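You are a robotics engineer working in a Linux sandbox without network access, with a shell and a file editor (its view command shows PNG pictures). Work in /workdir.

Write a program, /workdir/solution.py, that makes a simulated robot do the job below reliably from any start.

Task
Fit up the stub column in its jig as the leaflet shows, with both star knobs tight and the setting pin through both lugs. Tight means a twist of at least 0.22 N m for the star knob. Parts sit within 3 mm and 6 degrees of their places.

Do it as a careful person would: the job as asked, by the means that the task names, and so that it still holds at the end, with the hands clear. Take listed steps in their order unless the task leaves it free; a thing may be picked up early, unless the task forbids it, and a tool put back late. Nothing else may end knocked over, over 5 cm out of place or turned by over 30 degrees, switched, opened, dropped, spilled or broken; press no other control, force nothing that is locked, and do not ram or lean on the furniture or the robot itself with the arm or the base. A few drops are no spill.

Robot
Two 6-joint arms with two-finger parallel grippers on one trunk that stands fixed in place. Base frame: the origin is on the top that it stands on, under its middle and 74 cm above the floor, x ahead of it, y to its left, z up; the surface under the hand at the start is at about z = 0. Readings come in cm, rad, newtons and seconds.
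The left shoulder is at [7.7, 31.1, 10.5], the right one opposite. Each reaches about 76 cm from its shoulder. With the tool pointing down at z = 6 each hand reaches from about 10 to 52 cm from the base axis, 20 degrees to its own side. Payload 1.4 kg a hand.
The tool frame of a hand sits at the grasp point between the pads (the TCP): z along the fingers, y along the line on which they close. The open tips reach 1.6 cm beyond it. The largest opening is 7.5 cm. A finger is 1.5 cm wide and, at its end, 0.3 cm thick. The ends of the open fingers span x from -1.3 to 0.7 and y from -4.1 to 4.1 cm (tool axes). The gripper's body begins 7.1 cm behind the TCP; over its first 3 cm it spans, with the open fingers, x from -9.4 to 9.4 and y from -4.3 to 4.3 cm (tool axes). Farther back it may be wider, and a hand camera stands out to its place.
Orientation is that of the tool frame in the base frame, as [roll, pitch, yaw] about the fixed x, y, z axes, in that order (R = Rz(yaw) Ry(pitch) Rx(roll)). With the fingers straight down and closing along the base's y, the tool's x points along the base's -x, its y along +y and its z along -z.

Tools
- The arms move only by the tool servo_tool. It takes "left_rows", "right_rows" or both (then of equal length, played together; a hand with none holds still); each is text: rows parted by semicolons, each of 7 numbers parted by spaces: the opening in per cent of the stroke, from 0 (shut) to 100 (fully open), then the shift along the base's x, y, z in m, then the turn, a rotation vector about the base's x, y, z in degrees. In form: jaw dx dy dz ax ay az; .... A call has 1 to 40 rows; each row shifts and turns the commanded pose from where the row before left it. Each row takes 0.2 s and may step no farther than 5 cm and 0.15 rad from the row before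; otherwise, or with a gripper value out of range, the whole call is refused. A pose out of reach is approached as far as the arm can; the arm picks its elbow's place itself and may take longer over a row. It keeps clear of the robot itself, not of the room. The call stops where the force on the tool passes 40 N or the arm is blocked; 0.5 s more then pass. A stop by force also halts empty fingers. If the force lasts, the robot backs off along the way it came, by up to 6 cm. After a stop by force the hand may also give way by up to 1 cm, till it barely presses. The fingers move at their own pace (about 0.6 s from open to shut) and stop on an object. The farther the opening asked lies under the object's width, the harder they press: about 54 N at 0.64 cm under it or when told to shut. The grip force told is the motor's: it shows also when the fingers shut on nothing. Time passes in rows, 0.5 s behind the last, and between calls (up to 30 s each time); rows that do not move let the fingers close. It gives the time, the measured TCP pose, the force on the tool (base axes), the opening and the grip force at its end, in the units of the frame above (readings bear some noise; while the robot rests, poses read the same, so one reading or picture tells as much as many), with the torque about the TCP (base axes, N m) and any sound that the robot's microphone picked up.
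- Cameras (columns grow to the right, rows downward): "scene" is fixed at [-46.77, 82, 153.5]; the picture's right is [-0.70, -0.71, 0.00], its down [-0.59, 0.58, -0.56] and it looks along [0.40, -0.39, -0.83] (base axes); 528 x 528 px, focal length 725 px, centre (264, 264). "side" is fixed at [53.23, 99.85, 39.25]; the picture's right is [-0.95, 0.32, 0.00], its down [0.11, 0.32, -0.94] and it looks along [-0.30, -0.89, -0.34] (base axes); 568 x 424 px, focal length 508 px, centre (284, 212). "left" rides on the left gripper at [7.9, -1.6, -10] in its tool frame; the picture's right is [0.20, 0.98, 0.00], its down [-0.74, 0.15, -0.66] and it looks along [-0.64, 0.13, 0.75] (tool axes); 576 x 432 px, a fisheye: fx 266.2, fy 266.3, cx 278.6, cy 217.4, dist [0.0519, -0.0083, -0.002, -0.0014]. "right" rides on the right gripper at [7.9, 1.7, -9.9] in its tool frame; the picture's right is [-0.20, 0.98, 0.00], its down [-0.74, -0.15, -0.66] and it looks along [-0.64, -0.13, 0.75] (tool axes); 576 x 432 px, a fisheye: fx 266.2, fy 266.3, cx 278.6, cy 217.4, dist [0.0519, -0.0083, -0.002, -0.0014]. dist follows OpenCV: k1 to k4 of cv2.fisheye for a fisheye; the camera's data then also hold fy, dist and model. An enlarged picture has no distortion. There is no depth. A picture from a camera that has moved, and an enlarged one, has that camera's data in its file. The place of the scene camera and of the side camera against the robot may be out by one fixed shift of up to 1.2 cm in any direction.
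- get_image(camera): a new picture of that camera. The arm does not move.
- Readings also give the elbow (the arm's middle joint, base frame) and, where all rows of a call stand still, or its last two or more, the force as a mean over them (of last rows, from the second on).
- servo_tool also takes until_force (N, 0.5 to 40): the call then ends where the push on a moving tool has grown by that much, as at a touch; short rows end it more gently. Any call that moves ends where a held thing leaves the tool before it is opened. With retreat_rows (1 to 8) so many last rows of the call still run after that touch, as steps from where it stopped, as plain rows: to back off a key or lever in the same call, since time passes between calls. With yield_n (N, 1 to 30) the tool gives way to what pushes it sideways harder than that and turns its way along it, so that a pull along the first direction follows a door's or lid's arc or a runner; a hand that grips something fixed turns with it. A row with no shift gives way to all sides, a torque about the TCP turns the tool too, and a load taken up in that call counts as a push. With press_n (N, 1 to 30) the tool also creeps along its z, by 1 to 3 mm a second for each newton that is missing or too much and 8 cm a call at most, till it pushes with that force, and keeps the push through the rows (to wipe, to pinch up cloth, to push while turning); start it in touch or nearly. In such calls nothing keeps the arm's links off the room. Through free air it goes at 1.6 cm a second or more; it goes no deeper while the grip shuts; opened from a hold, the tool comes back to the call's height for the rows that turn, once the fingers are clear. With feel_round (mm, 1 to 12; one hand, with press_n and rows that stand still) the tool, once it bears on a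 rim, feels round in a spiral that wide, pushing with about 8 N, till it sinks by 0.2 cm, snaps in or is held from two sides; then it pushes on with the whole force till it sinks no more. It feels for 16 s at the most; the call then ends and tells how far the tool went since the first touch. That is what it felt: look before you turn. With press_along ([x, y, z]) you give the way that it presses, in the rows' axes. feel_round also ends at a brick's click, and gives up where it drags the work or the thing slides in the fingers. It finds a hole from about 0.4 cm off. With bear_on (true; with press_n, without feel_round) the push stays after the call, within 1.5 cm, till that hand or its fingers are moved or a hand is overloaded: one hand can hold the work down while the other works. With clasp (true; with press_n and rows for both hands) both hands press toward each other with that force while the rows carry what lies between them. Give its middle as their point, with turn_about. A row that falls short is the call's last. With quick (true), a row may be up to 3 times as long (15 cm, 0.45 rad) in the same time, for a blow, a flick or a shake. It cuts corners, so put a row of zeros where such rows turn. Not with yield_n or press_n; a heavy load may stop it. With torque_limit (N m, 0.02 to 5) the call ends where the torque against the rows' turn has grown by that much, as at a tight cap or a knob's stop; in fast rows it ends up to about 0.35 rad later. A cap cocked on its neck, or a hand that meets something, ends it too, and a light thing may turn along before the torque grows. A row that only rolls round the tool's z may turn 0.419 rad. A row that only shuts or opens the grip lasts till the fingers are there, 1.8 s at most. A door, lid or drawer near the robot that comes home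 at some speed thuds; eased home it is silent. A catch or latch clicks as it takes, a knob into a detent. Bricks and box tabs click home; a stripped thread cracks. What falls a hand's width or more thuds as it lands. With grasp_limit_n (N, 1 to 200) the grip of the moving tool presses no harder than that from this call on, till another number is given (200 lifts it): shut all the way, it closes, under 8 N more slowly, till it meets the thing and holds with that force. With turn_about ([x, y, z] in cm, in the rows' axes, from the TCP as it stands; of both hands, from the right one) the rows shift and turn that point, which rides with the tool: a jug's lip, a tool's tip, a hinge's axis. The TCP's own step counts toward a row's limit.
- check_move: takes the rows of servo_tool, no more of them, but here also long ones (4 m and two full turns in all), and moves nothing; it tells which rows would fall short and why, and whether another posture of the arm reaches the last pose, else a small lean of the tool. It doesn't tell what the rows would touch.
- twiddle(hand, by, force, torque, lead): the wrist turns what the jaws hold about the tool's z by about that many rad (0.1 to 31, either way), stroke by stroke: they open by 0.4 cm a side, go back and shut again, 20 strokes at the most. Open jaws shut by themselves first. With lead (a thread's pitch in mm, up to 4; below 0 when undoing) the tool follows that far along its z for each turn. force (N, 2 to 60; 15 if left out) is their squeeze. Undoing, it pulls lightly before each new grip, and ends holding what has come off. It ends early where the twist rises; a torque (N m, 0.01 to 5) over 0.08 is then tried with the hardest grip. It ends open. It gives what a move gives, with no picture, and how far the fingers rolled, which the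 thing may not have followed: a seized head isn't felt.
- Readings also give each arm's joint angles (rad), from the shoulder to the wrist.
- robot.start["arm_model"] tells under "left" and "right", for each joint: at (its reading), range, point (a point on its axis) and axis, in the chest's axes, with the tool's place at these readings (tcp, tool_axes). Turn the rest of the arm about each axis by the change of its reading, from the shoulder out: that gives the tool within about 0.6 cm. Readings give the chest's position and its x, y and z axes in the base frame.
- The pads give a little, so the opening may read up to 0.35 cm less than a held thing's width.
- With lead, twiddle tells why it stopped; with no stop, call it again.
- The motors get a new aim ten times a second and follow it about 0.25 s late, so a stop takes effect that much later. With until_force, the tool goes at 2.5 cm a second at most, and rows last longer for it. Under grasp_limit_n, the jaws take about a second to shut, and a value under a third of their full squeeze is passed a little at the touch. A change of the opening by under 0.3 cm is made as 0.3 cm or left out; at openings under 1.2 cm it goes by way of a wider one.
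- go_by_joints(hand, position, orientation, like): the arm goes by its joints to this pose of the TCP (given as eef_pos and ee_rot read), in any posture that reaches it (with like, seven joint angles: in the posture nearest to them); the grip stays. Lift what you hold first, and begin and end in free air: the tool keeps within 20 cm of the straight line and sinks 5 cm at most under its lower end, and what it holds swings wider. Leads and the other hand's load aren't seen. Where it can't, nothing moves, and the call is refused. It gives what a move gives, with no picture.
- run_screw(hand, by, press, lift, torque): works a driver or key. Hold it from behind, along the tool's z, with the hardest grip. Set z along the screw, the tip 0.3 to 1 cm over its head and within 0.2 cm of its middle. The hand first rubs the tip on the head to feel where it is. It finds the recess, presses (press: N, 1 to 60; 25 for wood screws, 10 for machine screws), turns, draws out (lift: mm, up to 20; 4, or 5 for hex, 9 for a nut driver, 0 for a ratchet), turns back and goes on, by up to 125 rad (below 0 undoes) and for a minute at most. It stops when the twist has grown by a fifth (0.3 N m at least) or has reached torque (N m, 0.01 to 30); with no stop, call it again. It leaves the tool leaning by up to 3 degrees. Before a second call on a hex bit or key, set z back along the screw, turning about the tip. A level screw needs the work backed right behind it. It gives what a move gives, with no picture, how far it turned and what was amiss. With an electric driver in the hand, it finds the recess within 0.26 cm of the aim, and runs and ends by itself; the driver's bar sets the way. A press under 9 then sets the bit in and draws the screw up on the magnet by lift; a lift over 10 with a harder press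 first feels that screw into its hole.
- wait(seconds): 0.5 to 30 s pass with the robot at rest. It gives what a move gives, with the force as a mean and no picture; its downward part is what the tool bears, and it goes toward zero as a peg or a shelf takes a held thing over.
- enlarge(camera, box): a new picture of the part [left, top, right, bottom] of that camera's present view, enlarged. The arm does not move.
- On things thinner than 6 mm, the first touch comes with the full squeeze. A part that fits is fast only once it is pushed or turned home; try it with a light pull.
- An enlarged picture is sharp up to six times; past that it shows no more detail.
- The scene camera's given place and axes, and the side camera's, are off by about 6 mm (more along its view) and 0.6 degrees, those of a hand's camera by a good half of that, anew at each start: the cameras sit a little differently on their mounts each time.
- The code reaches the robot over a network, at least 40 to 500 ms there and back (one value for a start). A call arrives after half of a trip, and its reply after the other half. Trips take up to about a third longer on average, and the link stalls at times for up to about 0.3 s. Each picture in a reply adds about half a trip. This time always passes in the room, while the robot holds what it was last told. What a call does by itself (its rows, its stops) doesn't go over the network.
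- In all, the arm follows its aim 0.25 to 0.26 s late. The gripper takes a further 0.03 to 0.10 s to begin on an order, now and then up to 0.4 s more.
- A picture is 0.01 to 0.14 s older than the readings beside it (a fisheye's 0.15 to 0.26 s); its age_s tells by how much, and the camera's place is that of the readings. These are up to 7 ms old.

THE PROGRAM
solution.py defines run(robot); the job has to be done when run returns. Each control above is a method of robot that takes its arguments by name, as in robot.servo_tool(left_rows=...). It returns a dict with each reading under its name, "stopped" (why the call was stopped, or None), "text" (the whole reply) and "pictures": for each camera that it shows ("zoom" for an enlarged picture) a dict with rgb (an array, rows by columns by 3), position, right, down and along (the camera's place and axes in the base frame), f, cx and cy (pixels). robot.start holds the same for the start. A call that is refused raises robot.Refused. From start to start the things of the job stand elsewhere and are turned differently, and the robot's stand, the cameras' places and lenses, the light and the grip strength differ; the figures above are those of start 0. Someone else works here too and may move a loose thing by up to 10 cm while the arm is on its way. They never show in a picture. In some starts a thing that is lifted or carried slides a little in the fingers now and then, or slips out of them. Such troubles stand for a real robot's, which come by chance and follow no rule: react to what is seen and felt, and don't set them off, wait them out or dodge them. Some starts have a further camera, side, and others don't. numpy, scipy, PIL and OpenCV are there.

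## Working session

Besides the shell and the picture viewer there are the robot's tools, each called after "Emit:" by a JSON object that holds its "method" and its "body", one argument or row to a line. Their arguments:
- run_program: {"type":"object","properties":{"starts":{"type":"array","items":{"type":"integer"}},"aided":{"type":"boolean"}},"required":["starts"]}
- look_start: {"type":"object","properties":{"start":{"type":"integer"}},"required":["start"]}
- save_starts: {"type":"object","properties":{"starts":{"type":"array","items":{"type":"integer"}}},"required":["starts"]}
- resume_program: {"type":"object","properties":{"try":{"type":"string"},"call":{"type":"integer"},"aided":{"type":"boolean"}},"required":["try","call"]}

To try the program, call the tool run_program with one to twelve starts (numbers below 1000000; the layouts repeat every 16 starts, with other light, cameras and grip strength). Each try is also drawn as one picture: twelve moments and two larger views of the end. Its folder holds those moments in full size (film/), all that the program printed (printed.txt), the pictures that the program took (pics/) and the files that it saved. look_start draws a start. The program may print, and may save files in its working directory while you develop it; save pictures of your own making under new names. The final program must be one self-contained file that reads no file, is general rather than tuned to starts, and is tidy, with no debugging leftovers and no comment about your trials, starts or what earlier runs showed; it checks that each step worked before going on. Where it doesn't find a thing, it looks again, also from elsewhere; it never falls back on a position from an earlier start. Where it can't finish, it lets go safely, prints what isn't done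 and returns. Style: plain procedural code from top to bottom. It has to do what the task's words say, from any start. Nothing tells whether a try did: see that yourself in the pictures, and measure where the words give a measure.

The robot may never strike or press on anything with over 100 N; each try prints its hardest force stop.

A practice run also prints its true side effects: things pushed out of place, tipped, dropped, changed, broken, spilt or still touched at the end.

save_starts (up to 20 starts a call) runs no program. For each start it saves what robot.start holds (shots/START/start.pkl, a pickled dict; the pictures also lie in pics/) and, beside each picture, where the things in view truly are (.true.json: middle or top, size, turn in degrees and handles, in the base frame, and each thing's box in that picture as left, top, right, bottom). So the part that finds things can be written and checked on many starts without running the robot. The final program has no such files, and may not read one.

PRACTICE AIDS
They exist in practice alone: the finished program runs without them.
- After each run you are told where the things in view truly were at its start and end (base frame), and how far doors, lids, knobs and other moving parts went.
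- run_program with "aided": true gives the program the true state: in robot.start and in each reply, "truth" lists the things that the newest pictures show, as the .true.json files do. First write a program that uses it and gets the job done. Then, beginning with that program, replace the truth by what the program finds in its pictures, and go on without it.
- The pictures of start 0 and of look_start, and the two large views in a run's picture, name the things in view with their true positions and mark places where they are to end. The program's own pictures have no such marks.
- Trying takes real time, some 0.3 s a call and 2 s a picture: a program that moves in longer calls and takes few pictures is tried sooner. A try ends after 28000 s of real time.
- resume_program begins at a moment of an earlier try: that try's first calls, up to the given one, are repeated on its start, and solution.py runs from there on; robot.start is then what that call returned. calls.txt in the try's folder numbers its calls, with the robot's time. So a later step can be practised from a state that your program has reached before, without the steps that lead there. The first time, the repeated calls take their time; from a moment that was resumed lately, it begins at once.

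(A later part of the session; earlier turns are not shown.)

```bash
cd /workdir/dev; sed -n 1,470p handle.py
```

```text
from plan import *

# ---------------------------------------------------------------- close looks

LOOSE = doubt(0.6, 0.6, yaw=3)
SEATED = doubt(0.04, 0.04, 0.01, 0.3, 0.3, 0.6)
UNSEATED = doubt(0.2, 0.2, 0.2, 3, 3, 3)
GRIPPED = doubt(0.06, 0.04, 0.06, 0.7, 1, 0.7)
SLIPPED = doubt(0.5, 0.05, 0.5, 2, 10, 2)


def in_own_frame(at, root):
    """A doubt about the parent's origin and axes, as it is in the frame of a child at that pose."""
    back = at[:3, :3].T
    return np.block([[back, back @ np.cross(at[:3, 3], np.eye(3))], [np.zeros((3, 3)), back]]) @ root


def corners_of(things, name):
    return apply(placed(things, name), things[name]['mesh']['edges'][:, 0])


def put(things, name, parent, at, homed=True):
    """Notes where a thing is. A home is a pose that it keeps to, so that the errors of many looks do not add up."""
    things[name].update(parent=parent, at=at, home=at if homed else None)


def attach(things, name, parent):
    put(things, name, parent, inverse(placed(things, parent)) @ placed(things, name), False)


def home_of(n):
    return n['at'] if n.get('home') is None else n['home']


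def loosen(n, root):
    """Frees a node about its home, beginning from where it stands."""
    n.update(at=home_of(n), root=root, u=np.linalg.lstsq(root, to_twist(inverse(home_of(n)) @ n['at']), rcond=None)[0])


def turn_tabs(things, scene, picture):
    """Turns the post by a right angle, or end for end, if its tabs show better that way."""
    turns, scores = [end @ turn('z', a) for end in (np.eye(4), shift(z=10) @ turn('x', 180)) for a in (0, 90)], []
    for M in local(scene['post']) @ np.array(turns):
        seen = outline(dict(scene, post=dict(scene['post'], at=M, root=None)), picture, 'camera', 3)
        rows = (seen['owner'] == 'post') & (seen['own'][:, 2] > 10.1) & (M[2, 2] > -0.7)
        offsets, strengths = edges_near(picture, seen['pixels'][rows], seen['normals'][rows], 3) if rows.any() else np.zeros((2, 1, 1))
        scores.append((strengths * np.exp(-0.25 * offsets ** 2)).max(1).sum() / (len(offsets) + 8))
    note('post tabs', np.array(scores))
    best = turns[np.argmax(np.add(scores, (0.05, 0, -0.05, -0.05)))]
    scene['post'].update(at=local(scene['post']) @ best, u=np.zeros(6))
    things['post']['at'] = things['post']['at'] @ best


def merit(n):
    return n['matched'] - 0.4 * n['expected']


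def better(scene, second, name):
    """The second of two fitted scenes if it shows a node clearly better than the first."""
    return second if merit(second[name]) > merit(scene[name]) + 0.025 * scene[name]['expected'] else scene


def second_try(scene, views, name, root, judged):
    """Searches afresh for one node of a fit; gives the scene that shows the judged node better."""
    second = {key: dict(n) for key, n in scene.items()}
    second[name].update(root=root, u=np.zeros(6))
    if len(views) > 1 and second[name]['parent'] not in SIDE:
        search(second, name, *views[0])
        fit(second, views[:1], (3, 2))
        second[name].update(at=local(second[name]), root=root / 3, u=np.zeros(6))
    search(second, name, *views[-1], blurs=(12, 7, 4, 2) if len(views) > 1 else (6, 4, 2, 1), count=1000)
    second[name].update(at=local(second[name]), root=root, u=np.zeros(6))
    fit(second, views, (6, 4, 2), 6)
    note('AGAIN', name, judged, share(scene[judged]), share(second[judged]), merit(scene[judged]), merit(second[judged]))
    return better(scene, second, judged)


def follow_slide(scene, views, name):
    """Tries a held thing farther and farther down between the fingers; gives the scene that shows it best."""
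    down, best = -unit(placed(scene, scene[name]['parent'])[2, :3] * (1, 0, 1)), scene
    for far in np.arange(0.25, 3.3, 0.3):
        second, at = {key: dict(n) for key, n in scene.items()}, pose(far * down) @ local(scene[name])
        second[name].update(at=at, root=in_own_frame(at, 2 * GRIPPED), u=np.zeros(6))
        fit(second, views[:1], (4,))
        fit(second, views, (8, 4, 2), 6)
        note('   slide', far, share(second[name]), merit(second[name]), merit(scene[name]))
        best = better(best, second, name)
    return best


def levelled(M, before):
    """The pose M of a thing that has only slid and turned on the bench since it stood as before."""
    return flat(*M[:2, 3], before[2, 3], yaw_of(M @ inverse(before))) @ pose(rotation=before[:3, :3])


def surroundings(cell, hand, anchor, unsure):
    """The nodes that a look fits: what the hand holds and what stands with the anchor. Other things near by only hide."""
    things, near = cell['things'], {}
    for name in things:
        top = lineage(things, name)[-1]
        if name == anchor == other(hand):
            near[name] = dict(things[name], mesh=fingers_mesh(cell['now'][name + '_grip_width']))
        elif top in (hand, anchor) and name != hand:
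            near[name] = dict(things[name], at=things[name]['at'] if top == hand or name in unsure else home_of(things[name]), root=None)
        elif top not in SIDE and np.linalg.norm(things[top]['at'][:2, 3] - things[hand]['at'][:2, 3]) < 22:
            near[name] = dict(things[name], root=None, traced=False)
    return near


def look(cell, hand, focus, points=None, unsure=None, rough=False):
    """Fits the hand, its load and what stands with the focus to new pictures; gives the share of the focus's edges
    that were found, or None where it is out of sight. An enlarged picture is added round the points, if there are any."""
    views = [(wide_picture(cell, hand), 'camera')]
    things, arm, tool, unsure = cell['things'], cell[hand], tool_now(cell, hand), unsure or {}
    anchor = lineage(things, focus)[-1]
    near = surroundings(cell, hand, anchor, unsure)
    held = [name for name in near if near[name]['parent'] == hand]
    scene = scene_of(cell, hand, tool, cell['now'][hand + '_grip_width'], near, doubt(0.3, 0.3, 0.3, 0.7, 0.7, 0.7))
    if anchor in (*SIDE, 'jig'):
        lost, wide = hand, doubt(0.7, 0.7, 0.5, 1, 1, 1.5)
    else:
        lost, wide = anchor, doubt(1, 1, 0.5, yaw={'knob': 15, 'holder': 2, 'rest': 2}.get(kind_of(anchor), 5))
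        scene[lost]['root'] = LOOSE
    if rough and anchor != hand:
        scene[lost]['root'] = wide
        search(scene, lost, *views[0])
    fit(scene, views, (7, 4))
    for name in near:
        if near[name]['traced'] and near[name]['parent']:
            loosen(scene[name], in_own_frame(near[name]['at'], GRIPPED) if name in held else unsure.get(name, SEATED))
    fit(scene, views, (3, 2))
    if points is not None:
        points = apply(placed(scene, focus) @ inverse(placed(things, focus)), points)
        views.append((close_picture(cell, hand, apply(inverse(placed(scene, 'camera')), points)), 'camera'))
        fit(scene, views, (9, 5, 3, 2), 6)
        if focus == 'post' and near['post']['parent'] is None:
            turn_tabs(things, scene, views[1][0])
    judged = focus if focus not in unsure or focus == anchor else near[focus]['parent']
    if anchor != hand and scene[judged]['expected'] > 40 and share(scene[judged]) < 0.55:
        scene = second_try(scene, views, lost, wide, judged)
    for name, root in unsure.items():
        if name != anchor and scene[name]['expected'] > 40 and share(scene[name]) < 0.66:
            scene = second_try(scene, views, name, root, name)
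    for name in held:
        if rough and anchor == hand:
            scene = follow_slide(scene, views, name)
        if scene[name]['expected'] > 40 and share(scene[name]) < 0.62:
            scene = second_try(scene, views, name, in_own_frame(near[name]['at'], SLIPPED), name)
    note('look', snap(scene, views, focus), focus, ' '.join(f"{n[:3]}{n[-1]}={share(scene[n]):.2f}/{scene[n]['expected']:.0f}" for n in near if n in (focus, anchor, *held, *unsure)),
         'hand', np.array(step_between(tool, placed(scene, hand))) * (1, 1, 1, 57.3, 57.3, 57.3))
    found = {name: local(scene[name]) for name in near if share(scene[name]) > 0.38}
    if any(name not in held for name in found):
        found[anchor] = levelled(local(scene[anchor]), things[anchor]['at'])
        things[hand]['at'] = found[anchor] @ inverse(local(scene[anchor])) @ placed(scene, hand)
        arm['drift'] = np.eye(4)
        arm['drift'] = from_twist(step_between(tool_now(cell, hand), things[hand]['at']))
    for name, at in found.items():
        if name == focus or name in held:
            note('   moved', name, to_twist(inverse(things[name]['at']) @ at) * (1, 1, 1, 57.3, 57.3, 57.3), (local(scene[name]) - at)[2, 3])
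        things[name]['at'] = at
        if name in held and np.linalg.norm(np.linalg.solve(GRIPPED, to_twist(at @ inverse(home_of(things[name]))))) > 4:
            note('SLID', name, to_twist(at @ inverse(home_of(things[name]))) * (1, 1, 1, 57.3, 57.3, 57.3))
            things[name]['home'] = at
    return share(scene[focus]) if scene[focus]['expected'] > 25 else None


def still_held(cell, name):
    thing = cell['things'][name]
    return thing['parent'] in SIDE and abs(cell['now'][thing['parent'] + '_grip_width'] - thing['grip']['width']) < 0.35


def look_at_load(cell, name):
    """Sees how a thing lies in the fingers, where it may have slid down."""
    things = cell['things']
    hand, corners = things[name]['parent'], corners_of(things, name)
    found = look(cell, hand, name, np.vstack([corners, corners - (0, 0, 2)]), rough=True)
    if not still_held(cell, name) or found is not None and found < 0.38:
        raise Trouble(f'the {name} is not in the fingers')


def inspect(cell, name, unsure=None):
    """Goes to look at a thing from near by and from one of its broad sides; gives the share of its edges that were found."""
    sides = np.array([(0, a * 0.7, 0.7) for a in BOTH]) @ turn('z', yaw_of(placed(cell['things'], name)))[:3, :3].T
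    hand = view(cell, corners_of(cell['things'], name).mean(0), 21, sides=None if name in ('post', *LOADS) else sides)
    if hand is None:
        return 0.0
    look(cell, hand, lineage(cell['things'], name)[-1], rough=True)
    return look(cell, hand, name, corners_of(cell['things'], name), unsure or {name: UNSEATED}) or 0.0


# ---------------------------------------------------------------- finding a lost thing

def look_round(cell, target, distance):
    """Looks down on a point; gives the hand and a scene of all known things as it sees them, or nothing if no hand can."""
    hand, things = view(cell, target, distance), cell['things']
    if hand:
        look(cell, hand, 'jig', rough=True)
        known = {name: dict(n, root=None) for name, n in things.items() if lineage(things, name)[-1] not in SIDE}
        return hand, scene_of(cell, hand, tool_now(cell, hand), cell['now'][hand + '_grip_width'], known, None)


def strange(scene, picture, width):
    """The picture without those edges that the known things account for."""
    mask = np.ones(picture['rgb'].shape[:2], np.float32)
    columns, rows = outline(dict(scene, fingers=dict(scene['fingers'], traced=True)), picture, 'camera', 2)['pixels'].astype(int).T
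    mask[rows, columns] = 0
    mask = cv2.erode(mask, np.ones((width, width)))[..., None]
    return dict(picture, gradients={blur: [g * mask for g in gradients(picture, blur)] for blur in (0.8, 1.4)})


def strange_spots(cell, scene, size, near):
    """The places on the bench round which the newest view has the most edges that nothing accounts for."""
    seen, eye = cell['views'][-1], placed(scene, 'camera')
    gx, gy = gradients(strange(scene, seen['picture'], 7), 0.8)
    strength = np.sqrt((gx * gx + gy * gy).sum(2)) * cv2.erode(colour_maps(cell, seen)['clear'].astype(np.uint8), np.ones((7, 7)))
    rows, columns = np.nonzero(strength > 0.8)
    points = on_level(seen['picture'], eye, np.c_[columns, rows], 1.2)
    leaflet = inverse(placed(scene, 'leaflet'))
    points = points[~hidden(apply(leaflet, points), MESH['leaflet'], apply(leaflet, eye[:3, 3]), -1)]
    borders = GROUND[:, 0, 1] - CELL / 2, GROUND[0, :, 0] - CELL / 2
    density = np.pad(np.histogram2d(points[:, 1], points[:, 0], borders)[0], (0, 1)).clip(0, 8)
    density *= cv2.erode(cell['bench'], np.ones((5, 5))) * ~taken(cell, [name for name in cell['things'] if name != 'leaflet'])
    density = cv2.GaussianBlur(density, (0, 0), size / 4 / CELL) / (1 + (np.linalg.norm(GROUND - near[:2], axis=2) / 14) ** 2)
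    spots = []
    for _ in range(4):
        spots.append(np.r_[GROUND[np.unravel_index(density.argmax(), density.shape)], 1.2])
        density[np.linalg.norm(GROUND - spots[-1][:2], axis=2) < 0.5 * size + 2] = 0
    return spots


def guesses(kind, picture, eye, spot):
    """Slides the outlines of a thing, lying in many ways, over an enlarged picture of a spot; gives the poses that meet most edges."""
    small = {'rgb': picture['rgb'][::3, ::3], **{key: picture[key] / 3 for key in ('f', 'cx', 'cy')}}
    maps = np.array([cv2.resize(m, None, fx=1 / 3, fy=1 / 3, interpolation=cv2.INTER_AREA) for m in edge_maps(picture, 5)])
    corners, rng, found = MESH[kind]['edges'][:, 0], np.random.default_rng(0), []
    scale = apply(inverse(eye), spot)[2] / small['f']
    half = 2 * int(1.8 / scale)
    windows = np.lib.stride_tricks.sliding_window_view(np.pad(maps, ((0, 0), (half, half), (half, half))), (2 * half + 1,) * 2, (1, 2))
    for count in range(5000):
        tilt, heading = rng.uniform(-25, 50), rng.uniform(0, 360)
        M = turn('zxz', (rng.uniform(0, 360), max(tilt, 0), heading)) @ RESTING[kind][count % len(RESTING[kind])]
        low, high = apply(M, corners).min(0), apply(M, corners).max(0)
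        M = pose(spot - (*(low + high)[:2] / 2, low[2] + 1.2 * rng.choice(BOTH))) @ M
        points, ways, _ = edge_points(small, MESH[kind], inverse(eye) @ M, 4)
        pixels, ahead = (project(small, apply(inverse(eye) @ M, P)) for P in (points, points + 0.01 * ways))
        bins = np.round(np.arctan2(*((ahead - pixels) * (1, -1)).T) / (np.pi / 8)).astype(int) % 8
        sums = windows[bins, pixels[:, 1].astype(int), pixels[:, 0].astype(int), ::2, ::2].sum(0, dtype=np.int32)
        row, column = np.unravel_index(sums.argmax(), sums.shape)
        aside = eye[:3, :2] @ (2 * np.array([column, row]) - half) * scale
        found.append((sums.max() / 255 - 0.18 * len(pixels), pose(aside) @ M))
    chosen = []
    for _, M in sorted(found, key=lambda entry: -entry[0])[:200]:
        if len(chosen) < 10 and all(np.abs(apply(M, corners) - apply(before, corners)).max() > 1.2 for before in chosen):
            chosen.append(M)
    return chosen


def lying_at(cell, kind, M):
    """Corrects a seen pose by what is known of it: a thing that is nearly level is level, and it rests on something."""
    middle = MESH[kind]['edges'][:, 0].mean(0)
    for rest in RESTING[kind]:
        if (M @ inverse(rest))[2, 2] > 0.996 or kind == 'pin' and abs(M[2, 0]) < 0.09:
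            level = turn('z', yaw_of(M @ inverse(rest))) @ rest
            M = pose(apply(M, middle) - apply(level, middle)) @ level
    points, blocks = thing_balls(kind, M)[:, :3] if kind not in ('knob', 'pin') else apply(M, MESH[kind]['edges'][:, 0]), obstacles(cell)
    for height in np.arange(0.8, -0.8, -0.04):
        lowered = points + (0, 0, height)
        if lowered[:, 2].min() < 0.02 or min(gaps_to(frame, half, lowered).min() for frame, half in blocks) < 0.02:
            return shift(z=height) @ M if height < 0.79 else M
    return M


def recognise(cell, name, spot, size):
    """Looks closely at a spot; enters the thing among the known ones if it lies there, and tells whether it does."""
    kind, looked = kind_of(name), look_round(cell, spot, 16 + size)
    if not looked:
        return False
    hand, scene = looked
    eye, middle = placed(scene, 'camera'), MESH[kind]['edges'][:, 0].mean(0)
    picture = close_picture(cell, hand, apply(inverse(eye), np.c_[circle(*spot[:2], size / 2 + 2.5), np.full(20, spot[2])]))
    keep(dict(scene=scene, picture=picture, spot=spot, name=name, size=size), 'rec')
    picture, fits = strange(scene, picture, 9), []
    for M in guesses(kind, picture, eye, spot):
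        frame = pose(apply(M, middle))
        tried = {key: node(None, placed(scene, key), n['mesh'], traced=False) for key, n in scene.items() if key in ('fingers', 'camera', 'post')}
        tried |= {'frame': node(None, frame, root=doubt(0.25, 0.25, 0.8, 7, 7, 4)), name: node('frame', inverse(frame) @ M, MESH[kind])}
        search(tried, 'frame', picture, 'camera', blurs=(6, 4, 2.5), count=400)
        fit(tried, [(picture, 'camera')], (6, 4, 3, 2))
        fits.append(tried)
    best = max(fits, key=lambda tried: tried[name]['matched'] - 0.25 * tried[name]['expected'])
    note('RECOGNISE', snap(best, [(picture, 'camera')], name), name, spot, [round(float(share(tried[name])), 2) for tried in fits], share(best[name]), placed(best, name)[:3, 2:].T)
    if share(best[name]) > 0.4:
        M = lying_at(cell, kind, placed(best, name))
        cell['things'][name] = dict(node(None, M, MESH[kind]), perched=apply(M, MESH[kind]['edges'][:, 0])[:, 2].min() > 0.5)
        if inspect(cell, name) > 0.5:
            return True
        del cell['things'][name]
    return False


def hunt(cell, name, lost_at):
    """Searches the bench for a thing, outward from where it was lost."""
    cell['things'].pop(name, None)
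    size = np.linalg.norm(np.sort(np.ptp(MESH[kind_of(name)]['edges'][:, 0], axis=0))[1:])
    tops = [frame[2, 3] + half[2] for frame, half in obstacles(cell) if gaps_to(frame, half, np.r_[lost_at[:2], frame[2, 3]]) < 1]
    tried, spots = [], [np.r_[lost_at[:2], max([top for top in tops if top < lost_at[2]], default=0)]] * int(max(tops, default=0) > 9)
    cell['unseen'] = [block(*lost_at[:2], 24, 24, 0, size + 2)]
    for dx, dy in ((0, 0), (-8, 0), (4, 15), (4, -15), (14, 0), (-12, 20), (-12, -20), (0, 35), (0, -35), (0, 0)):
        looked = look_round(cell, (lost_at[0] + dx, lost_at[1] + dy, 0), 28)
        if looked:
            spots += strange_spots(cell, looked[1], size, lost_at + (dx, dy, 0))
            note('SPOTS', np.array(spots)[:, :2].ravel())
        while spots:
            spot = spots.pop(0)
            if sum(np.linalg.norm(spot - before) < 3 for before in tried) < 2:
                tried.append(spot)
                if recognise(cell, name, spot, size):
                    cell['unseen'] = []
                    return
    raise Trouble(f'the {name} was not found')


def find_tray(cell, tray):
    """Finds a tray that has been moved, with what it bears."""
    things = cell['things']
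    x, y, _ = things[tray]['at'][:3, 3]
    for part in [part for part in things if tray in lineage(things, part)]:
        del things[part]
    cell['unseen'], first = [block(x, y, 30, 30, 0, 9)], len(cell['views'])
    for dx, dy in ((0, 0), (-10, 0), (5, 14), (5, -14), (14, 0), (-12, 18), (-12, -18)):
        if view(cell, (x + dx, y + dy, 0), 32) and locate(cell, tray, cell['views'][first:]):
            cell['unseen'] = []
            return
    raise Trouble(f'the {tray} was not found')


def seek(cell, name, places):
    """Finds a thing that is not in a hand: at one of these stations, on a tray that has been moved, or anywhere round about."""
    things = cell['things']
    lost_at = corners_of(things, name).mean(0)
    for place in places:
        put(things, name, place['parent'], home_of(place), place['parent'])
        if np.linalg.norm(corners_of(things, name).mean(0) - lost_at) < 9:
            if inspect(cell, name) > 0.47:
                return
            if place['parent'] in LOADS and inspect(cell, place['parent'], {name: UNSEATED}) < 0.35:
                find_tray(cell, place['parent'])
                if name in things and inspect(cell, name) > 0.47:
                    return
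    hunt(cell, name, lost_at)


# ---------------------------------------------------------------- picking up

def hover(cell, hand, tools):
    """Goes through free air to the first of these poses that the arm takes with ease, or else to the last."""
    balls, blocks = load_balls(cell, hand), obstacles(cell, hand)
    choices = [joints_for(cell[hand], tool) for tool in tools]
    easy = (q for q in choices if leeway(cell[hand], q) > 0.05 and clearance(cell, hand, q, balls, blocks)[0] > 0.9)
    travel(cell, hand, next(easy, choices[-1]))


def reach_for(cell, name, hand, g, way, unsure=None, place=None):
    """Brings the open fingers round a thing, or round the place where it should be, by sight."""
    things = cell['things']
    place = place or things[name]

    def tool(out):
        return where(cell, place) @ way['alike'] @ g['tool'] @ out

    def seen(rough):
        found = look(cell, hand, name, corners_of(things, name), unsure, rough)
        if found is not None and found < 0.38:
            raise Trouble(f'the {name} is not where it was')

    if place['parent'] != other(hand):
        park(cell, other(hand))
    cell[hand]['jaw'] = g['opening']
    hover(cell, hand, [shift(z=more) @ tool(way['exit']) for more in (2.5, 1.2, 0)])
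    seen(True)
    if miss(cell, hand, tool(way['exit']))[1] > 25 or not ways_at(cell, name, place, {0: (hand, dict(g, slack=0.15))}, [way['alike']]):
        raise Trouble(f'the {name} cannot be taken that way')
    for out, within in ((way['exit'], 0.2), (np.eye(4), 0.12)):
        for tries in range(4):
            far, turned = miss(cell, hand, tool(out))
            note('  miss', far, turned)
            if far < within * (1 + tries / 2) and turned < 1.5 + tries / 2:
                break
            if far > 2 and tries > 1:
                raise Trouble(f'the {hand} hand does not get to the {name}')
            if far > 0.8 or turned > 4:
                glide(cell, hand, tool(out))
            settle(cell, hand, tool(out), within)
            seen(False)
        else:
            if miss(cell, hand, tool(out))[0] > 0.5:
                raise Trouble(f'the {hand} hand does not get to the {name}')


def grasp(cell, name, hand, g, way):
    """Shuts the fingers on a thing and sees how it lies between them."""
    things = cell['things']
    width = open_to(cell, hand, 0)
    note('  shut', width)
    if abs(width - g['width']) > 0.3:
        raise Trouble(f'the {name} was not gripped')
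    things[name].update(at=things[name]['at'] @ way['alike'], home=None, grip=g)
    look(cell, hand, name, corners_of(things, name), {name: doubt(0.05, 0.1, 0.02, 1, 0.5, 1.5)})
    off = to_twist(inverse(things[hand]['at']) @ placed(things, name) @ g['tool'])
    note('  gripped', off * (1, 1, 1, 57.3, 57.3, 57.3))
    put(things, name, hand, from_twist(off * (1, 0, 1, 0, 1, 0)) @ inverse(g['tool']))


def pick(cell, name, plan):
    """Takes a thing by the planned grip and lifts it clear."""
    things, hand, g = cell['things'], plan['hand'], plan['grip']
    note('PICK', name, hand, 'lean', g['lean'], 'cost', plan['cost'], 't', cell['now']['time'])
    place = dict(things[name])
    reach_for(cell, name, hand, g, plan['from'])
    grasp(cell, name, hand, g, plan['from'])
    clear = lifted(kind_of(name), place, placed(things, name), 0.5)
    if name != 'pin' or place['parent'] != 'head':
        rise(cell, hand, 1.2, 5)
    for _ in range(3):
        glide(cell, hand, clear @ inverse(things[name]['at']), 0.7)
        settle(cell, hand, clear @ inverse(things[name]['at']), 0.5, tries=2)
        look_at_load(cell, name)
        if placed(things, name)[2, 3] > clear[2, 3] - 0.6:
            break


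def hand_over(cell, name, goal):
    """Passes a held thing to the other hand, which takes it by a grip that suits the goal."""
    giver, held = present_hold(cell, name)
    q, g, way = choose_meeting(cell, name, goal)
    travel(cell, giver, q)
    look_at_load(cell, name)
    reach_for(cell, name, other(giver), g, way)
    grasp(cell, name, other(giver), g, way)
    open_to(cell, giver, held['opening'])
    glide(cell, giver, tool_now(cell, giver) @ shift(z=-APART), 0.7)
    park(cell, giver)
    look_at_load(cell, name)


# ---------------------------------------------------------------- setting down
# For each kind: how far over its place it first meets something, how it is tilted to go in, and what is looked at.

MEETS = {'sole': 1.7, 'strap': 2.0, 'knob': 1.05, 'post': 0.6, 'gusset': 0.56, 'head': 0.6, 'lug': 0.56}
TILTS = {'post': (0.0, 2.5, 2.5, 1.5, 1.5), 'gusset': (-0.56, 0.9, 0.3, 4, 3), 'head': (0.0, 2.5, 1.0, 3, 2), 'lug': (-0.56, 1.1, 0.3, 4, 3)}
SIGHT = {'sole': (5.5, 5.5, 2.5), 'strap': (3.5, 1.5, 3), 'knob': (2.2, 2.2, 3.5), 'post': (5, 5, 3), 'gusset': (3, 2.5, 4),
         'head': (4.7, 2.8, 1.5), 'lug': (3, 2.5, 4), 'pin': (5, 2.5, 2)}


def goal_of(cell, plan):
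    return where(cell, plan['place']) @ plan['to']['alike']


def off_goal(cell, name, plan):
    """The twist from the planned pose to the held thing."""
    return to_twist(inverse(goal_of(cell, plan)) @ placed(cell['things'], name))


def holding_at(cell, name, plan, M):
    """The tool pose that holds the thing at M from its planned pose."""
    return goal_of(cell, plan) @ M @ inverse(cell['things'][name]['at'])


def look_at_place(cell, name, plan, rough=False):
    """Looks at the held thing and at the place that it goes to."""
```

```bash
cd /workdir/dev; sed -n 471,915p handle.py; cat full.py drops.py devtools.py
```

```text
    if not still_held(cell, name):
        raise Trouble(f'the {name} slipped out')
    x, y, z = SIGHT[kind_of(name)]
    points = apply(goal_of(cell, plan), list(itertools.product((-x, x), (-y, y), (-0.5, z))))
    base = plan['place']['parent']
    for afresh in (rough, True):
        found = look(cell, plan['hand'], base or name, None if rough and base else points, rough=afresh)
        if found is None or found > 0.3:
            return
    raise Trouble(f'the {base or name} was not seen')


def carry(cell, name, plan):
    """Takes the held thing through free air to just short of its place; where the post will hide it, it is looked at first."""
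    M, back = goal_of(cell, plan), inverse(cell['things'][name]['at'])
    if kind_of(name) == 'gusset' and plan['place']['parent'] == 'sole' and back[0, 0] < 0:
        hover(cell, plan['hand'], [M @ shift(1.5, y, z) @ back for z in (6.5, 5) for y in (6, -6, 4.5, -4.5)] + [lifted('gusset', plan['place'], M) @ back])
        look_at_load(cell, name)
        back = inverse(cell['things'][name]['at'])
    hover(cell, plan['hand'], [lifted(kind_of(name), plan['place'], M, more) @ back for more in (2, 1, 0)])
    look_at_place(cell, name, plan, rough=True)
    look_at_load(cell, name)
    ways = ways_at(cell, name, plan['place'], {0: present_hold(cell, name)}, [plan['to']['alike']])
    if not ways:
        raise Trouble(f'the {name} has shifted too far in the fingers')
    plan['to'] = ways[0]


def line_up(cell, name, plan, M, within, point=(0, 0, 0)):
    """Brings the held thing, by sight, to M from its planned pose."""
    hand, things = plan['hand'], cell['things']
    if miss(cell, hand, holding_at(cell, name, plan, M))[0] > 0.8:
        glide(cell, hand, holding_at(cell, name, plan, M), 0.7)
    for _ in range(4):
        settle(cell, hand, holding_at(cell, name, plan, M), 0.7 * within, apply(things[name]['at'], point))
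        look_at_place(cell, name, plan)
        far, turned = miss(cell, hand, holding_at(cell, name, plan, M), apply(things[name]['at'], point))
        note('  lined', far, turned, off_goal(cell, name, plan) * (1, 1, 1, 57.3, 57.3, 57.3))
        if far < within and turned < 0.9:
            return
        if far > 1.2:
            break
    if far > within + 0.45:
        raise Trouble(f'something holds the {name} up')


def tilted(key, level):
    return shift(*key[:3]) @ shift(z=level) @ turn('xy', key[3:]) @ shift(z=-level)


def lead(cell, name, plan, keys, level=0.0):
    """Leads the held thing through poses, each x, y, z, roll and pitch about a point at that level."""
    keys = np.array(keys, float)
    path = np.vstack([np.linspace(a, b, 4 + int(2 * np.abs(b - a)[:3].max()), endpoint=False) for a, b in zip(keys, keys[1:])] + [keys[-1]])
    return sweep(cell, plan['hand'], [holding_at(cell, name, plan, tilted(key, level)) for key in path])


def seat(cell, name, plan, attempt):
    """One try at setting the held thing into its place. A close fit goes in tilted: its lowest corner is set
    inside the hole and drawn into the hole's corner, and the thing is righted as it sinks."""
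    kind, hand = kind_of(name), plan['hand']
    meets = MEETS[kind]
    if kind in TILTS:
        level, length, width, roll, pitch = TILTS[kind]
        a, b = 1 if kind == 'gusset' else (-1) ** (attempt // 2), (-1) ** attempt
        x, y, dip = -0.1 * a, -0.13 * b, length * sine(pitch) + width * sine(roll)
        keys = [(x, y, meets + dip + 0.25, -roll * b, pitch * a), (x, y, meets + dip - 0.3, -roll * b, pitch * a),
                (0.45 * a, 0.5 * b, meets + dip - 0.5, -roll * b, pitch * a), (0.05 * a, 0.05 * b, -0.3, 0, 0)]
    else:
        level, keys = 0.0, [(0, 0, meets + 0.3, 0, 0), (0, 0, -0.3, 0, 0)]
    if attempt:
        look_at_load(cell, name)
    line_up(cell, name, plan, tilted(keys[0], level), 0.12, (0, 0, level))
    lead(cell, name, plan, keys, level)
    note('  seat', attempt, off_goal(cell, name, plan) * (1, 1, 1, 57.3, 57.3, 57.3), cell['now'][hand + '_wrist_force'])
    depth = 0.3
    if off_goal(cell, name, plan)[2] > 0.15:
        depth = 0.7
        stir = [(0.35 * a, 0.35 * b, -0.6, b, -a) for a, b in ((1, 0), (0, 1), (-1, 0), (0, -1))]
        lead(cell, name, plan, [(0, 0, -0.3, 0, 0)] + stir + [(0, 0, -0.7, 0, 0)], level)
    look_at_place(cell, name, plan)
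    seated = off_goal(cell, name, plan)[2] < 0.4 * min(meets, 1)
    note('  seat seen', off_goal(cell, name, plan) * (1, 1, 1, 57.3, 57.3, 57.3))
    rise(cell, hand, depth - 0.15 if seated else depth + meets + 0.5)
    return seated


def lower(cell, hand, most):
    """Lowers a hand by small steps till something stops it; tells whether something did."""
    heights = [tool_now(cell, hand)[2, 3]]
    rise(cell, hand, -0.3)
    for _ in np.arange(0, most, 0.3):
        rise(cell, hand, -0.3)
        heights.append(tool_now(cell, hand)[2, 3])
        note('  stand', heights[0] - heights[-1])
        if len(heights) > 3 and heights[-3] - heights[-1] < 0.2:
            rise(cell, hand, 0.25)
            return True
    return False


def stand(cell, name, plan):
    """Sets the held thing on the bare bench."""
    line_up(cell, name, plan, shift(z=2 if name == 'sole' else 1.2), 0.25)
    if not lower(cell, plan['hand'], 4):
        raise Trouble(f'the {name} did not meet the bench')


def let_go(cell, name, plan, short=np.eye(4)):
    """Opens the fingers, draws them away and makes sure that the thing is seen in its place."""
    things, hand, place = cell['things'], plan['hand'], plan['place']
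    at = place['at'] @ plan['to']['alike'] @ short
    away = placed(things, place['parent']) @ at @ inverse(things[name]['at']) @ plan['to']['exit']
    open_to(cell, hand, plan['grip']['opening'])
    put(things, name, place['parent'], at, place['parent'] and 'strokes' not in place)
    glide(cell, hand, away, 0.7)
    slack = np.inf if not place['parent'] else 2.5 if 'strokes' in place or name == 'pin' else 1
    found = look(cell, hand, name, corners_of(things, name), {name: UNSEATED}, rough=not place['parent'])
    for again in (True, False):
        off = to_twist(inverse(at) @ things[name]['at'])
        note('IN PLACE', name, found, off * (1, 1, 1, 57.3, 57.3, 57.3))
        if (found or 0) > 0.45 and np.linalg.norm(off / (0.35, 0.35, 0.25, 0.07, 0.07, 0.07)) < slack:
            return
        if again:
            found = inspect(cell, name)
    raise Trouble(f'the {name} is not in its place')


# ---------------------------------------------------------------- the knobs

ON_STUD = doubt(0.03, 0.03, 0.15, 0.3, 0.3, 6)


def twist(cell, hand, axis, degrees, **options):
    """Turns the tool clockwise, as seen from above, about an upright axis through this point."""
    tool, about = tool_now(cell, hand), pose(axis)
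    return sweep(cell, hand, [about @ turn('z', -a) @ inverse(about) @ tool for a in degrees * eased(int(abs(degrees) / 5) + 3)], **options)


def start_thread(cell, name, plan):
    """Sets the knob on its stud and turns it under a light push until a pull no longer lifts it."""
    hand, axis, stroke = plan['hand'], goal_of(cell, plan)[:3, 3], plan['to']['stroke']
    for _ in range(6):
        line_up(cell, name, plan, shift(z=MEETS['knob'] + 0.3), 0.1)
        rise(cell, hand, -1.1)
        twist(cell, hand, axis, stroke)
        low = tool_now(cell, hand)[2, 3]
        rise(cell, hand, 1.5)
        note('  thread', off_goal(cell, name, plan), tool_now(cell, hand)[2, 3] - low)
        if tool_now(cell, hand)[2, 3] - low < 0.27 and off_goal(cell, name, plan)[2] < 1.2:
            rise(cell, hand, -0.8)
            plan['to']['alike'] = plan['to']['alike'] @ turn('z', -stroke)
            return
        rise(cell, hand, 0.8)
        twist(cell, hand, axis, -stroke)
    raise Trouble(f'the {name} did not take its thread')


def tighten(cell, hand, axis):
    """Turns on by small steps until the twist is about twice the one asked; tells whether it got there."""
    for _ in range(8):
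        twist(cell, hand, axis, 3)
        note('  torque', cell['now'][hand + '_moment'][2], yaw_of(tool_now(cell, hand)))
        if cell['now'][hand + '_moment'][2] > 0.52:
            twist(cell, hand, axis, -1.5)
            return True
    return False


def run_down(cell, name, goal, hand, g, way):
    """Runs a knob down its stud stroke by stroke and tightens it."""
    things, start = cell['things'], where(cell, goal) @ way['alike']
    axis, g = start[:3, 3], dict(g, opening=STROKE)

    def new_grip():
        """Takes the knob's first pair of hollows after the stroke's start; gives how far after it they lie."""
        knob = placed(things, name)
        late = (yaw_of(start) - yaw_of(knob) + 12) % 60 - 12
        put(things, name, 'jig', inverse(placed(things, 'jig')) @ flat(*axis[:2], knob[2, 3], yaw_of(start) - late), False)
        return max(late, 0)

    late = new_grip()
    reach_for(cell, name, hand, g, dict(way, alike=np.eye(4)), {name: ON_STUD})
    for _ in range(50):
        height = placed(things, name)[2, 3] - axis[2]
        width = open_to(cell, hand, 0)
        attach(things, name, hand)
        stopped = twist(cell, hand, axis, way['stroke'] - late, torque_limit=0.3)
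        note('  stroke', way['stroke'] - late, height, width, cell['now'][hand + '_moment'], stopped)
        tight = stopped and height < 0.3 and tighten(cell, hand, axis)
        away, yaw = tool_now(cell, hand) @ way['exit'], yaw_of(placed(things, name))
        late = new_grip()
        open_to(cell, hand, STROKE)
        if tight:
            glide(cell, hand, away)
            return
        twist(cell, hand, axis, wrap(yaw - yaw_of(placed(things, name)) + 90) - 90)
        settle(cell, hand, placed(things, name) @ g['tool'], 0.3)
        if (look(cell, hand, name, unsure={name: ON_STUD}, rough=True) or 0) < 0.35:
            raise Trouble(f'the {name} is not seen on its stud')
        settle(cell, hand, placed(things, name) @ g['tool'], 0.15)
    raise Trouble(f'the {name} does not come tight')


def screw_down(cell, name, goal):
    """Tightens a knob that sits on its thread, with the hand that does it best."""
    holds = holds_of(GRIPS['knob'])
    ways = ways_at(cell, name, dict(goal, strokes=(180, 120, 60)), holds)
    for k in 2 * sorted(ways, key=lambda k: ways[k]['cost'])[:2]:
        note('SCREW', name, holds[k][0], holds[k][1]['lean'], ways[k]['stroke'], ways[k]['cost'])
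        try:
            run_down(cell, name, goal, *holds[k], ways[k])
            return
        except Trouble as trouble:
            note('TROUBLE', trouble)
            back_off(cell, holds[k][0])
            attach(cell['things'], name, 'jig')
    raise Trouble(f'the {name} is not tight')


# ---------------------------------------------------------------- the pin

ENTERED = -1.9
LUGS = ('lug 1', 'lug 2')
ASKEW = {'pin': doubt(0.5, 0.06, 0.06, 0, 1.5, 1.5), **{lug: doubt(0.04, 0.04, 0.05, 7, 0.5, 1) for lug in LUGS}}
PINCHES = [grip('lug', (0, 0, 3.55 + toe(a)), 0, a, 0.6, 0.9, abs(a - 20) / 30) for a in (-15, 0, 15, 30, 42, 52, 60, 68)]
PUSHES = [grip('pin', (-5.6, side * (0.7 * sine(a) - 0.3), -1.7), 90 * side, a, 0, 0, abs(a - 20) / 30)
          for a in (-15, 0, 15, 30, 42, 52, 60, 68) for side in BOTH]


def thread_pin(cell, name, plan):
    """Leads the pin through the near lug and just into the far one; farther on, a lifted lug could lock on it.
    In the hole it is kept rather low, and steered only gently."""
    def holes():
        return [apply(inverse(goal_of(cell, plan)) @ placed(cell['things'], lug), (0, 0, 2.6)) for lug in LUGS]

    near = int(holes()[1][0] < 0)
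    line_up(cell, name, plan, shift(-7.6, *holes()[near][1:]), 0.15, (4, 0, 0))
    for reach in np.linspace(-7.1, ENTERED, 10):
        aim = np.r_[reach, holes()[near][1:] - 0.1 * (reach > -5.5) * plan['to']['alike'][2, 1:3], 0, 0, 0]
        limit = np.array([9, 0.06, 0.06, 0.007, 0.007, 0.007]) * (1 if reach > -6 else 9)
        off = off_goal(cell, name, plan)
        glide(cell, plan['hand'], holding_at(cell, name, plan, from_twist(off + np.clip(aim - off, -limit, limit))), 0.3)
        look_at_place(cell, name, plan)
        note('  pin', reach, off_goal(cell, name, plan) * (1, 1, 1, 57.3, 57.3, 57.3), holes()[near])


def touch(cell, name, place, grips, alikes):
    """Brings the handier hand's fingers to a thing in the column, by one of these grips."""
    holds = holds_of(grips)
    ways = ways_at(cell, name, place, holds, alikes)
    if not ways:
        raise Trouble(f'no hand gets to the {name}')
    k = min(ways, key=lambda k: ways[k]['cost'])
    note('TOUCH', name, holds[k][0], holds[k][1]['lean'], ways[k]['cost'])
    reach_for(cell, name, *holds[k], ways[k], ASKEW, place)
    return *holds[k], ways[k]


def right_lug(cell, name):
    """Stands a leaning lug up between the fingers, without gripping it."""
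    place = GOALS['lug'][int(cell['things'][name]['at'][1, 3] > 0)]
    hand, g, way = touch(cell, name, place, PINCHES, ALIKE['lug'])
    open_to(cell, hand, 0.9)
    open_to(cell, hand, g['opening'])
    put(cell['things'], name, 'head', place['at'])
    glide(cell, hand, tool_now(cell, hand) @ way['exit'], 0.7)


def push_pin(cell):
    """Slides the pin toward the middle with the side of the shut fingers. The strokes are short and rising,
    as the lugs lock on a pin whose end is pressed down."""
    things, pin = cell['things'], cell['things']['pin']
    middle = GOALS['pin'][0]['at'] @ turn('z', 180 * (pin['at'][1, 3] > 0))
    short, slack = abs(pin['at'][1, 3]), 0.9
    hand, g, way = touch(cell, 'pin', station('head', middle @ shift(-short), endwise=1), PUSHES, [np.eye(4)])

    def fingers(x, z):
        return placed(things, 'head') @ middle @ shift(x, 0, z) @ g['tool']

    for _ in range(5):
        step = min(short, 0.8)
        glide(cell, hand, fingers(step - short + slack, 1.1), 0.45)
        note('  finger', to_twist(inverse(placed(things, 'head') @ middle) @ tool_now(cell, hand) @ inverse(g['tool'])))
        glide(cell, hand, fingers(-short - 0.2, 1.1), 0.45)
        put(things, 'pin', 'head', middle @ shift(0.8 * step - short))
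        look(cell, hand, 'pin', corners_of(things, 'pin'), ASKEW)
        gain = short + apply(inverse(middle), pin['at'][:3, 3])[0]
        short, slack = short - gain, min(slack + 0.7 * np.clip(step - gain, -0.3, 0.3), 1.15)
        note('  push', step, gain, short, slack, leans_of(things))
        put(things, 'pin', 'head', middle @ shift(-short))
        if short < 0.12 or max(leans_of(things).values()) > 3.5:
            break
        glide(cell, hand, fingers(-short, 0), 0.45)
        settle(cell, hand, fingers(-short, 0), 0.2, tries=3)
    glide(cell, hand, tool_now(cell, hand) @ way['exit'], 0.7)


def leans_of(things):
    return {lug: abs(np.degrees(things[lug]['at'][1, 2])) for lug in LUGS}


def true_up(cell):
    """Sees to it that both lugs stand upright and that the pin is in the middle."""
    things = cell['things']
    for _ in range(14):
        found = inspect(cell, 'pin', ASKEW)
        leans = leans_of(things)
        note('TRUE', found, leans, things['pin']['at'][:3, 3])
        if found < 0.45:
            continue
        try:
            if max(leans.values()) > 3.5:
                right_lug(cell, max(leans, key=leans.get))
            elif abs(things['pin']['at'][1, 3]) > 0.16:
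                push_pin(cell)
            else:
                return
        except Trouble as trouble:
            note('TROUBLE', trouble)
            for hand in SIDE:
                glide(cell, hand, shift(z=2.5) @ tool_now(cell, hand) @ shift(z=-2.5))
    raise Trouble('the pin is not seen in the middle of two upright lugs')


# ---------------------------------------------------------------- the job

def back_off(cell, hand):
    """Opens a hand and draws it up and back."""
    open_to(cell, hand, cell[hand]['jaw'] or cell['now'][hand + '_grip_width'] + 1.5)
    glide(cell, hand, shift(z=2.5) @ tool_now(cell, hand) @ shift(z=-2.5))


def set_aside(cell, name):
    """Takes whatever is left in the fingers to the bare bench, lowers it till it is borne and lets it go."""
    things, hand = cell['things'], cell['things'][name]['parent']
    tool = tool_now(cell, hand)
    spots = bare_spots(cell, name, 7, tool[:2, 3])
    with contextlib.suppress(Trouble):
        hover(cell, hand, [flat(*spot, 13, yaw) @ pose(rotation=tool[:3, :3]) for spot in spots for yaw in (0, -40, 40)] + [tool])
    lower(cell, hand, 30)
    put(things, name, None, placed(things, name), False)
    back_off(cell, hand)


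def recover(cell, name, plan, source):
    """Gets the hands clear after a mishap, and finds the thing again unless it is still well in the fingers."""
    things, failure = cell['things'], (name, plan['hand'], plan['grip']['lean'])
    cell['failures'].append(failure)
    holder, places = things[name]['parent'], [source]
    if holder not in SIDE:
        places = [dict(things[name])]
    elif cell['now'][holder + '_grip_width'] < 0.25:
        put(things, name, None, placed(things, name), False)
    elif 'place' in plan and np.linalg.norm(off_goal(cell, name, plan)[:3]) < 8:
        glide(cell, holder, lifted(kind_of(name), plan['place'], goal_of(cell, plan), 0.5) @ inverse(things[name]['at']), 0.7)
    for hand in SIDE:
        if hand != things[name]['parent'] and np.linalg.norm(tool_now(cell, hand)[:3, 3] - placed(things, name)[:3, 3]) < 16:
            back_off(cell, hand)
    if things[name]['parent'] in SIDE and (not still_held(cell, name) or cell['failures'].count(failure) % 3 == 0):
        set_aside(cell, name)
    if things[name]['parent'] not in SIDE:
        seek(cell, name, places)


def deliver(cell, name, plan):
    """Carries a held thing to the planned station and leaves it there."""
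    place = plan['place']
    carry(cell, name, plan)
    cell['plan'] = plan, name
    checkpoint(cell, 'carried ' + name)
    if place['parent'] is None:
        stand(cell, name, plan)
    elif 'strokes' in place:
        start_thread(cell, name, plan)
    elif name == 'pin':
        thread_pin(cell, name, plan)
    elif not any(seat(cell, name, plan, attempt) for attempt in range(5)):
        raise Trouble(f'the {name} did not go into its place')
    let_go(cell, name, plan, shift(ENTERED * (name == 'pin'), 0, 0.95 * ('strokes' in place)))
    note('DONE', name, 't', cell['now']['time'])


def bring(cell, name, goal, stops):
    """Gets a thing to its goal from wherever it is, and begins afresh after a mishap."""
    source = dict(cell['things'][name])
    for _ in range(16):
        plan = choose(cell, name, goal, stops) or choose_rescue(cell, name)
        if not plan:
            raise Trouble(f'no hand can take the {name} as it lies')
        try:
            if not still_held(cell, name):
                source = dict(cell['things'][name])
                pick(cell, name, plan)
            if 'place' not in plan:
                hand_over(cell, name, goal)
                continue
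            deliver(cell, name, plan)
            if plan['place'] is goal:
                return
        except Trouble as trouble:
            note('TROUBLE', trouble, cell['now']['stopped'], cell['now']['text'][-300:] if cell['now']['stopped'] else '')
            cell['plan'] = plan, name, source
            checkpoint(cell, f"trouble {len(cell['failures'])}")
            recover(cell, name, plan, source)
    raise Trouble(f'the {name} could not be brought to its place')


def fit_up(cell):
    """Does the leaflet's steps in their order; among like parts, the hardest place comes first."""
    for kind, goals in GOALS.items():
        goals = [goal for k, goal in enumerate(goals) if (kind, k) not in cell['done'].values()]
        while goals:
            names = [name for name in cell['things'] if kind_of(name) == kind and name not in cell['done']]
            if kind == 'post':
                seek(cell, 'post', [dict(cell['things']['post'])])
            costs = [{name: choose(cell, name, goal).get('cost', np.inf) for name in names} for goal in goals]
            k = int(np.argmax([min(cost.values()) for cost in costs]))
            goal, costs = goals.pop(k), costs[k]
            stops = goals if kind == 'gusset' else []
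            if min(costs.values()) > 9:
                costs = {name: choose(cell, name, goal, stops).get('cost', np.inf) for name in names}
            name = min(costs, key=costs.get)
            bring(cell, name, goal, stops)
            if kind == 'knob':
                screw_down(cell, name, goal)
            cell['done'][name] = kind, [g is goal for g in GOALS[kind]].index(True)
            checkpoint(cell, name)
    true_up(cell)


def run(robot):
    cell = new_cell(robot)
    try:
        survey(cell)
        fit_up(cell)
        print('The column is fitted up, with both knobs tight and the pin through both lugs.')
    except (Trouble, ValueError, KeyError) as trouble:
        undone = [kind for kind, goals in GOALS.items() if sum(kind_of(name) == kind for name in cell['done']) < len(goals)]
        print(f"Stopped, as {trouble}. Not done: {', '.join(undone or ['centring the pin'])}.")
        for name in [name for name, thing in cell['things'].items() if thing['parent'] in SIDE]:
            set_aside(cell, name)
    for hand in SIDE:
        with contextlib.suppress(Trouble):
            park(cell, hand)
import os; os.environ["OPENBLAS_NUM_THREADS"]="1"
import sys; sys.path.insert(0,'/workdir/dev')
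from handle import *
from devtools import *
import traceback
def run(robot):
    cell=new_cell(Counted(robot))
    try:
        survey(cell)
        checkpoint(cell,'survey')
        fit_up(cell)
    except Exception as e:
        note(traceback.format_exc()); checkpoint(cell,'fail'); print('FAIL',repr(e))
import os; os.environ["OPENBLAS_NUM_THREADS"]="1"
import sys; sys.path.insert(0,'/workdir/dev')
from handle import *
import handle
from devtools import *
import traceback
CHANCE={'sole':.5,'strap':.3,'knob':.7,'post':.6,'gusset':.6,'head':.6,'lug':.7,'pin':.8}
def run(robot):
    cell=new_cell(Counted(robot))
    rng=np.random.default_rng(int(abs(robot.start['left_eef_pos'][0]*1000+robot.start['pictures']['left']['rgb'].sum()%997)))
    seen=set(); carry0,bring0=handle.carry,handle.bring
    def carry(cell,name,plan):
        hand=plan['hand']
        if name not in seen:
            seen.add(name)
            if rng.random()<CHANCE[kind_of(name)]:
                M,back=goal_of(cell,plan),inverse(cell['things'][name]['at'])
                qs=[joints_for(cell[hand],lifted(kind_of(name),plan['place'],M,m)@back) for m in (2,1,0)]
                path=route(cell,hand,next(q for q in qs if q is not None))
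                dense=np.vstack([between(a,b,0.02) for a,b in zip(path,path[1:])]); f=rng.uniform(0.05,1)
                travel(cell,hand,dense[int(f*(len(dense)-1))])
                open_to(cell,hand,plan['grip']['width']+1.0); open_to(cell,hand,0)
                note('DROP',name,f,placed(cell['things'],name)[:3,3],'t',cell['now']['time'])
                raise Trouble('dropped')
        carry0(cell,name,plan)
    def bring(cell,name,goal,stops):
        try: bring0(cell,name,goal,stops)
        except Exception as e:
            note('GIVEUP',name,traceback.format_exc()); checkpoint(cell,'giveup'+name); print('GIVEUP',name,repr(e))
            if kind_of(name) in ('sole','post','head','lug','pin'): raise
            cell['unseen']=[]
            if name in cell['things'] and cell['things'][name]['parent'] in SIDE: set_aside(cell,name)
    handle.carry,handle.bring=carry,bring
    handle.screw_down=lambda *a:None; handle.true_up=lambda *a:None
    try:
        survey(cell); checkpoint(cell,'survey'); fit_up(cell)
    except Exception as e:
        note(traceback.format_exc()); checkpoint(cell,'fail'); print('FAIL',repr(e))
# dev only: call counting, checkpoints, overlays
import pickle, copy, os, glob, cv2, numpy as np
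class Counted:
    def __init__(self, robot, calls=0):
        self._r, self.calls, self.start, self.Refused = robot, calls, robot.start, robot.Refused
    def __getattr__(self, name):
        f = getattr(self._r, name)
        def call(**kw):
            self.calls += 1
            return f(**kw)
        return call
def slim(picture):
    return {k: v for k, v in picture.items() if k not in ('gradients', 'maps')}
def checkpoint(cell, label):
    c = {k: v for k, v in cell.items() if k != 'robot'}
    c['views'] = [dict({k: v for k, v in s.items() if k != 'colours'}, picture=slim(s['picture'])) for s in cell['views']]
    c['now'] = {k: v for k, v in cell['now'].items() if k != 'pictures'}
    c['calls'] = cell['robot'].calls
    pickle.dump(c, open(f'cell_{label}.pkl'.replace(' ', ''), 'wb'))
    with open('log.txt', 'a') as f: print('== checkpoint', label, 'call', c['calls'], 'time', cell['now']['time'], file=f)
def restore(robot, path):
    cell = pickle.load(open(path, 'rb'))
    cell['robot'] = Counted(robot, cell['calls'])
    from parts import MESH
    for n, t in cell['things'].items():
        if t['mesh'] is not None: t['mesh'] = MESH[n.split()[0]]
    from plan import GOALS, ALIKE, inverse
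    for n, (kind, k) in cell['done'].items():
        t = cell['things'][n]
        if kind != 'knob' and 'home' not in t:
            t['home'] = min((GOALS[kind][k]['at'] @ a for a in ALIKE[kind]), key=lambda M: np.abs(M - t['at']).sum())
    return cell
```

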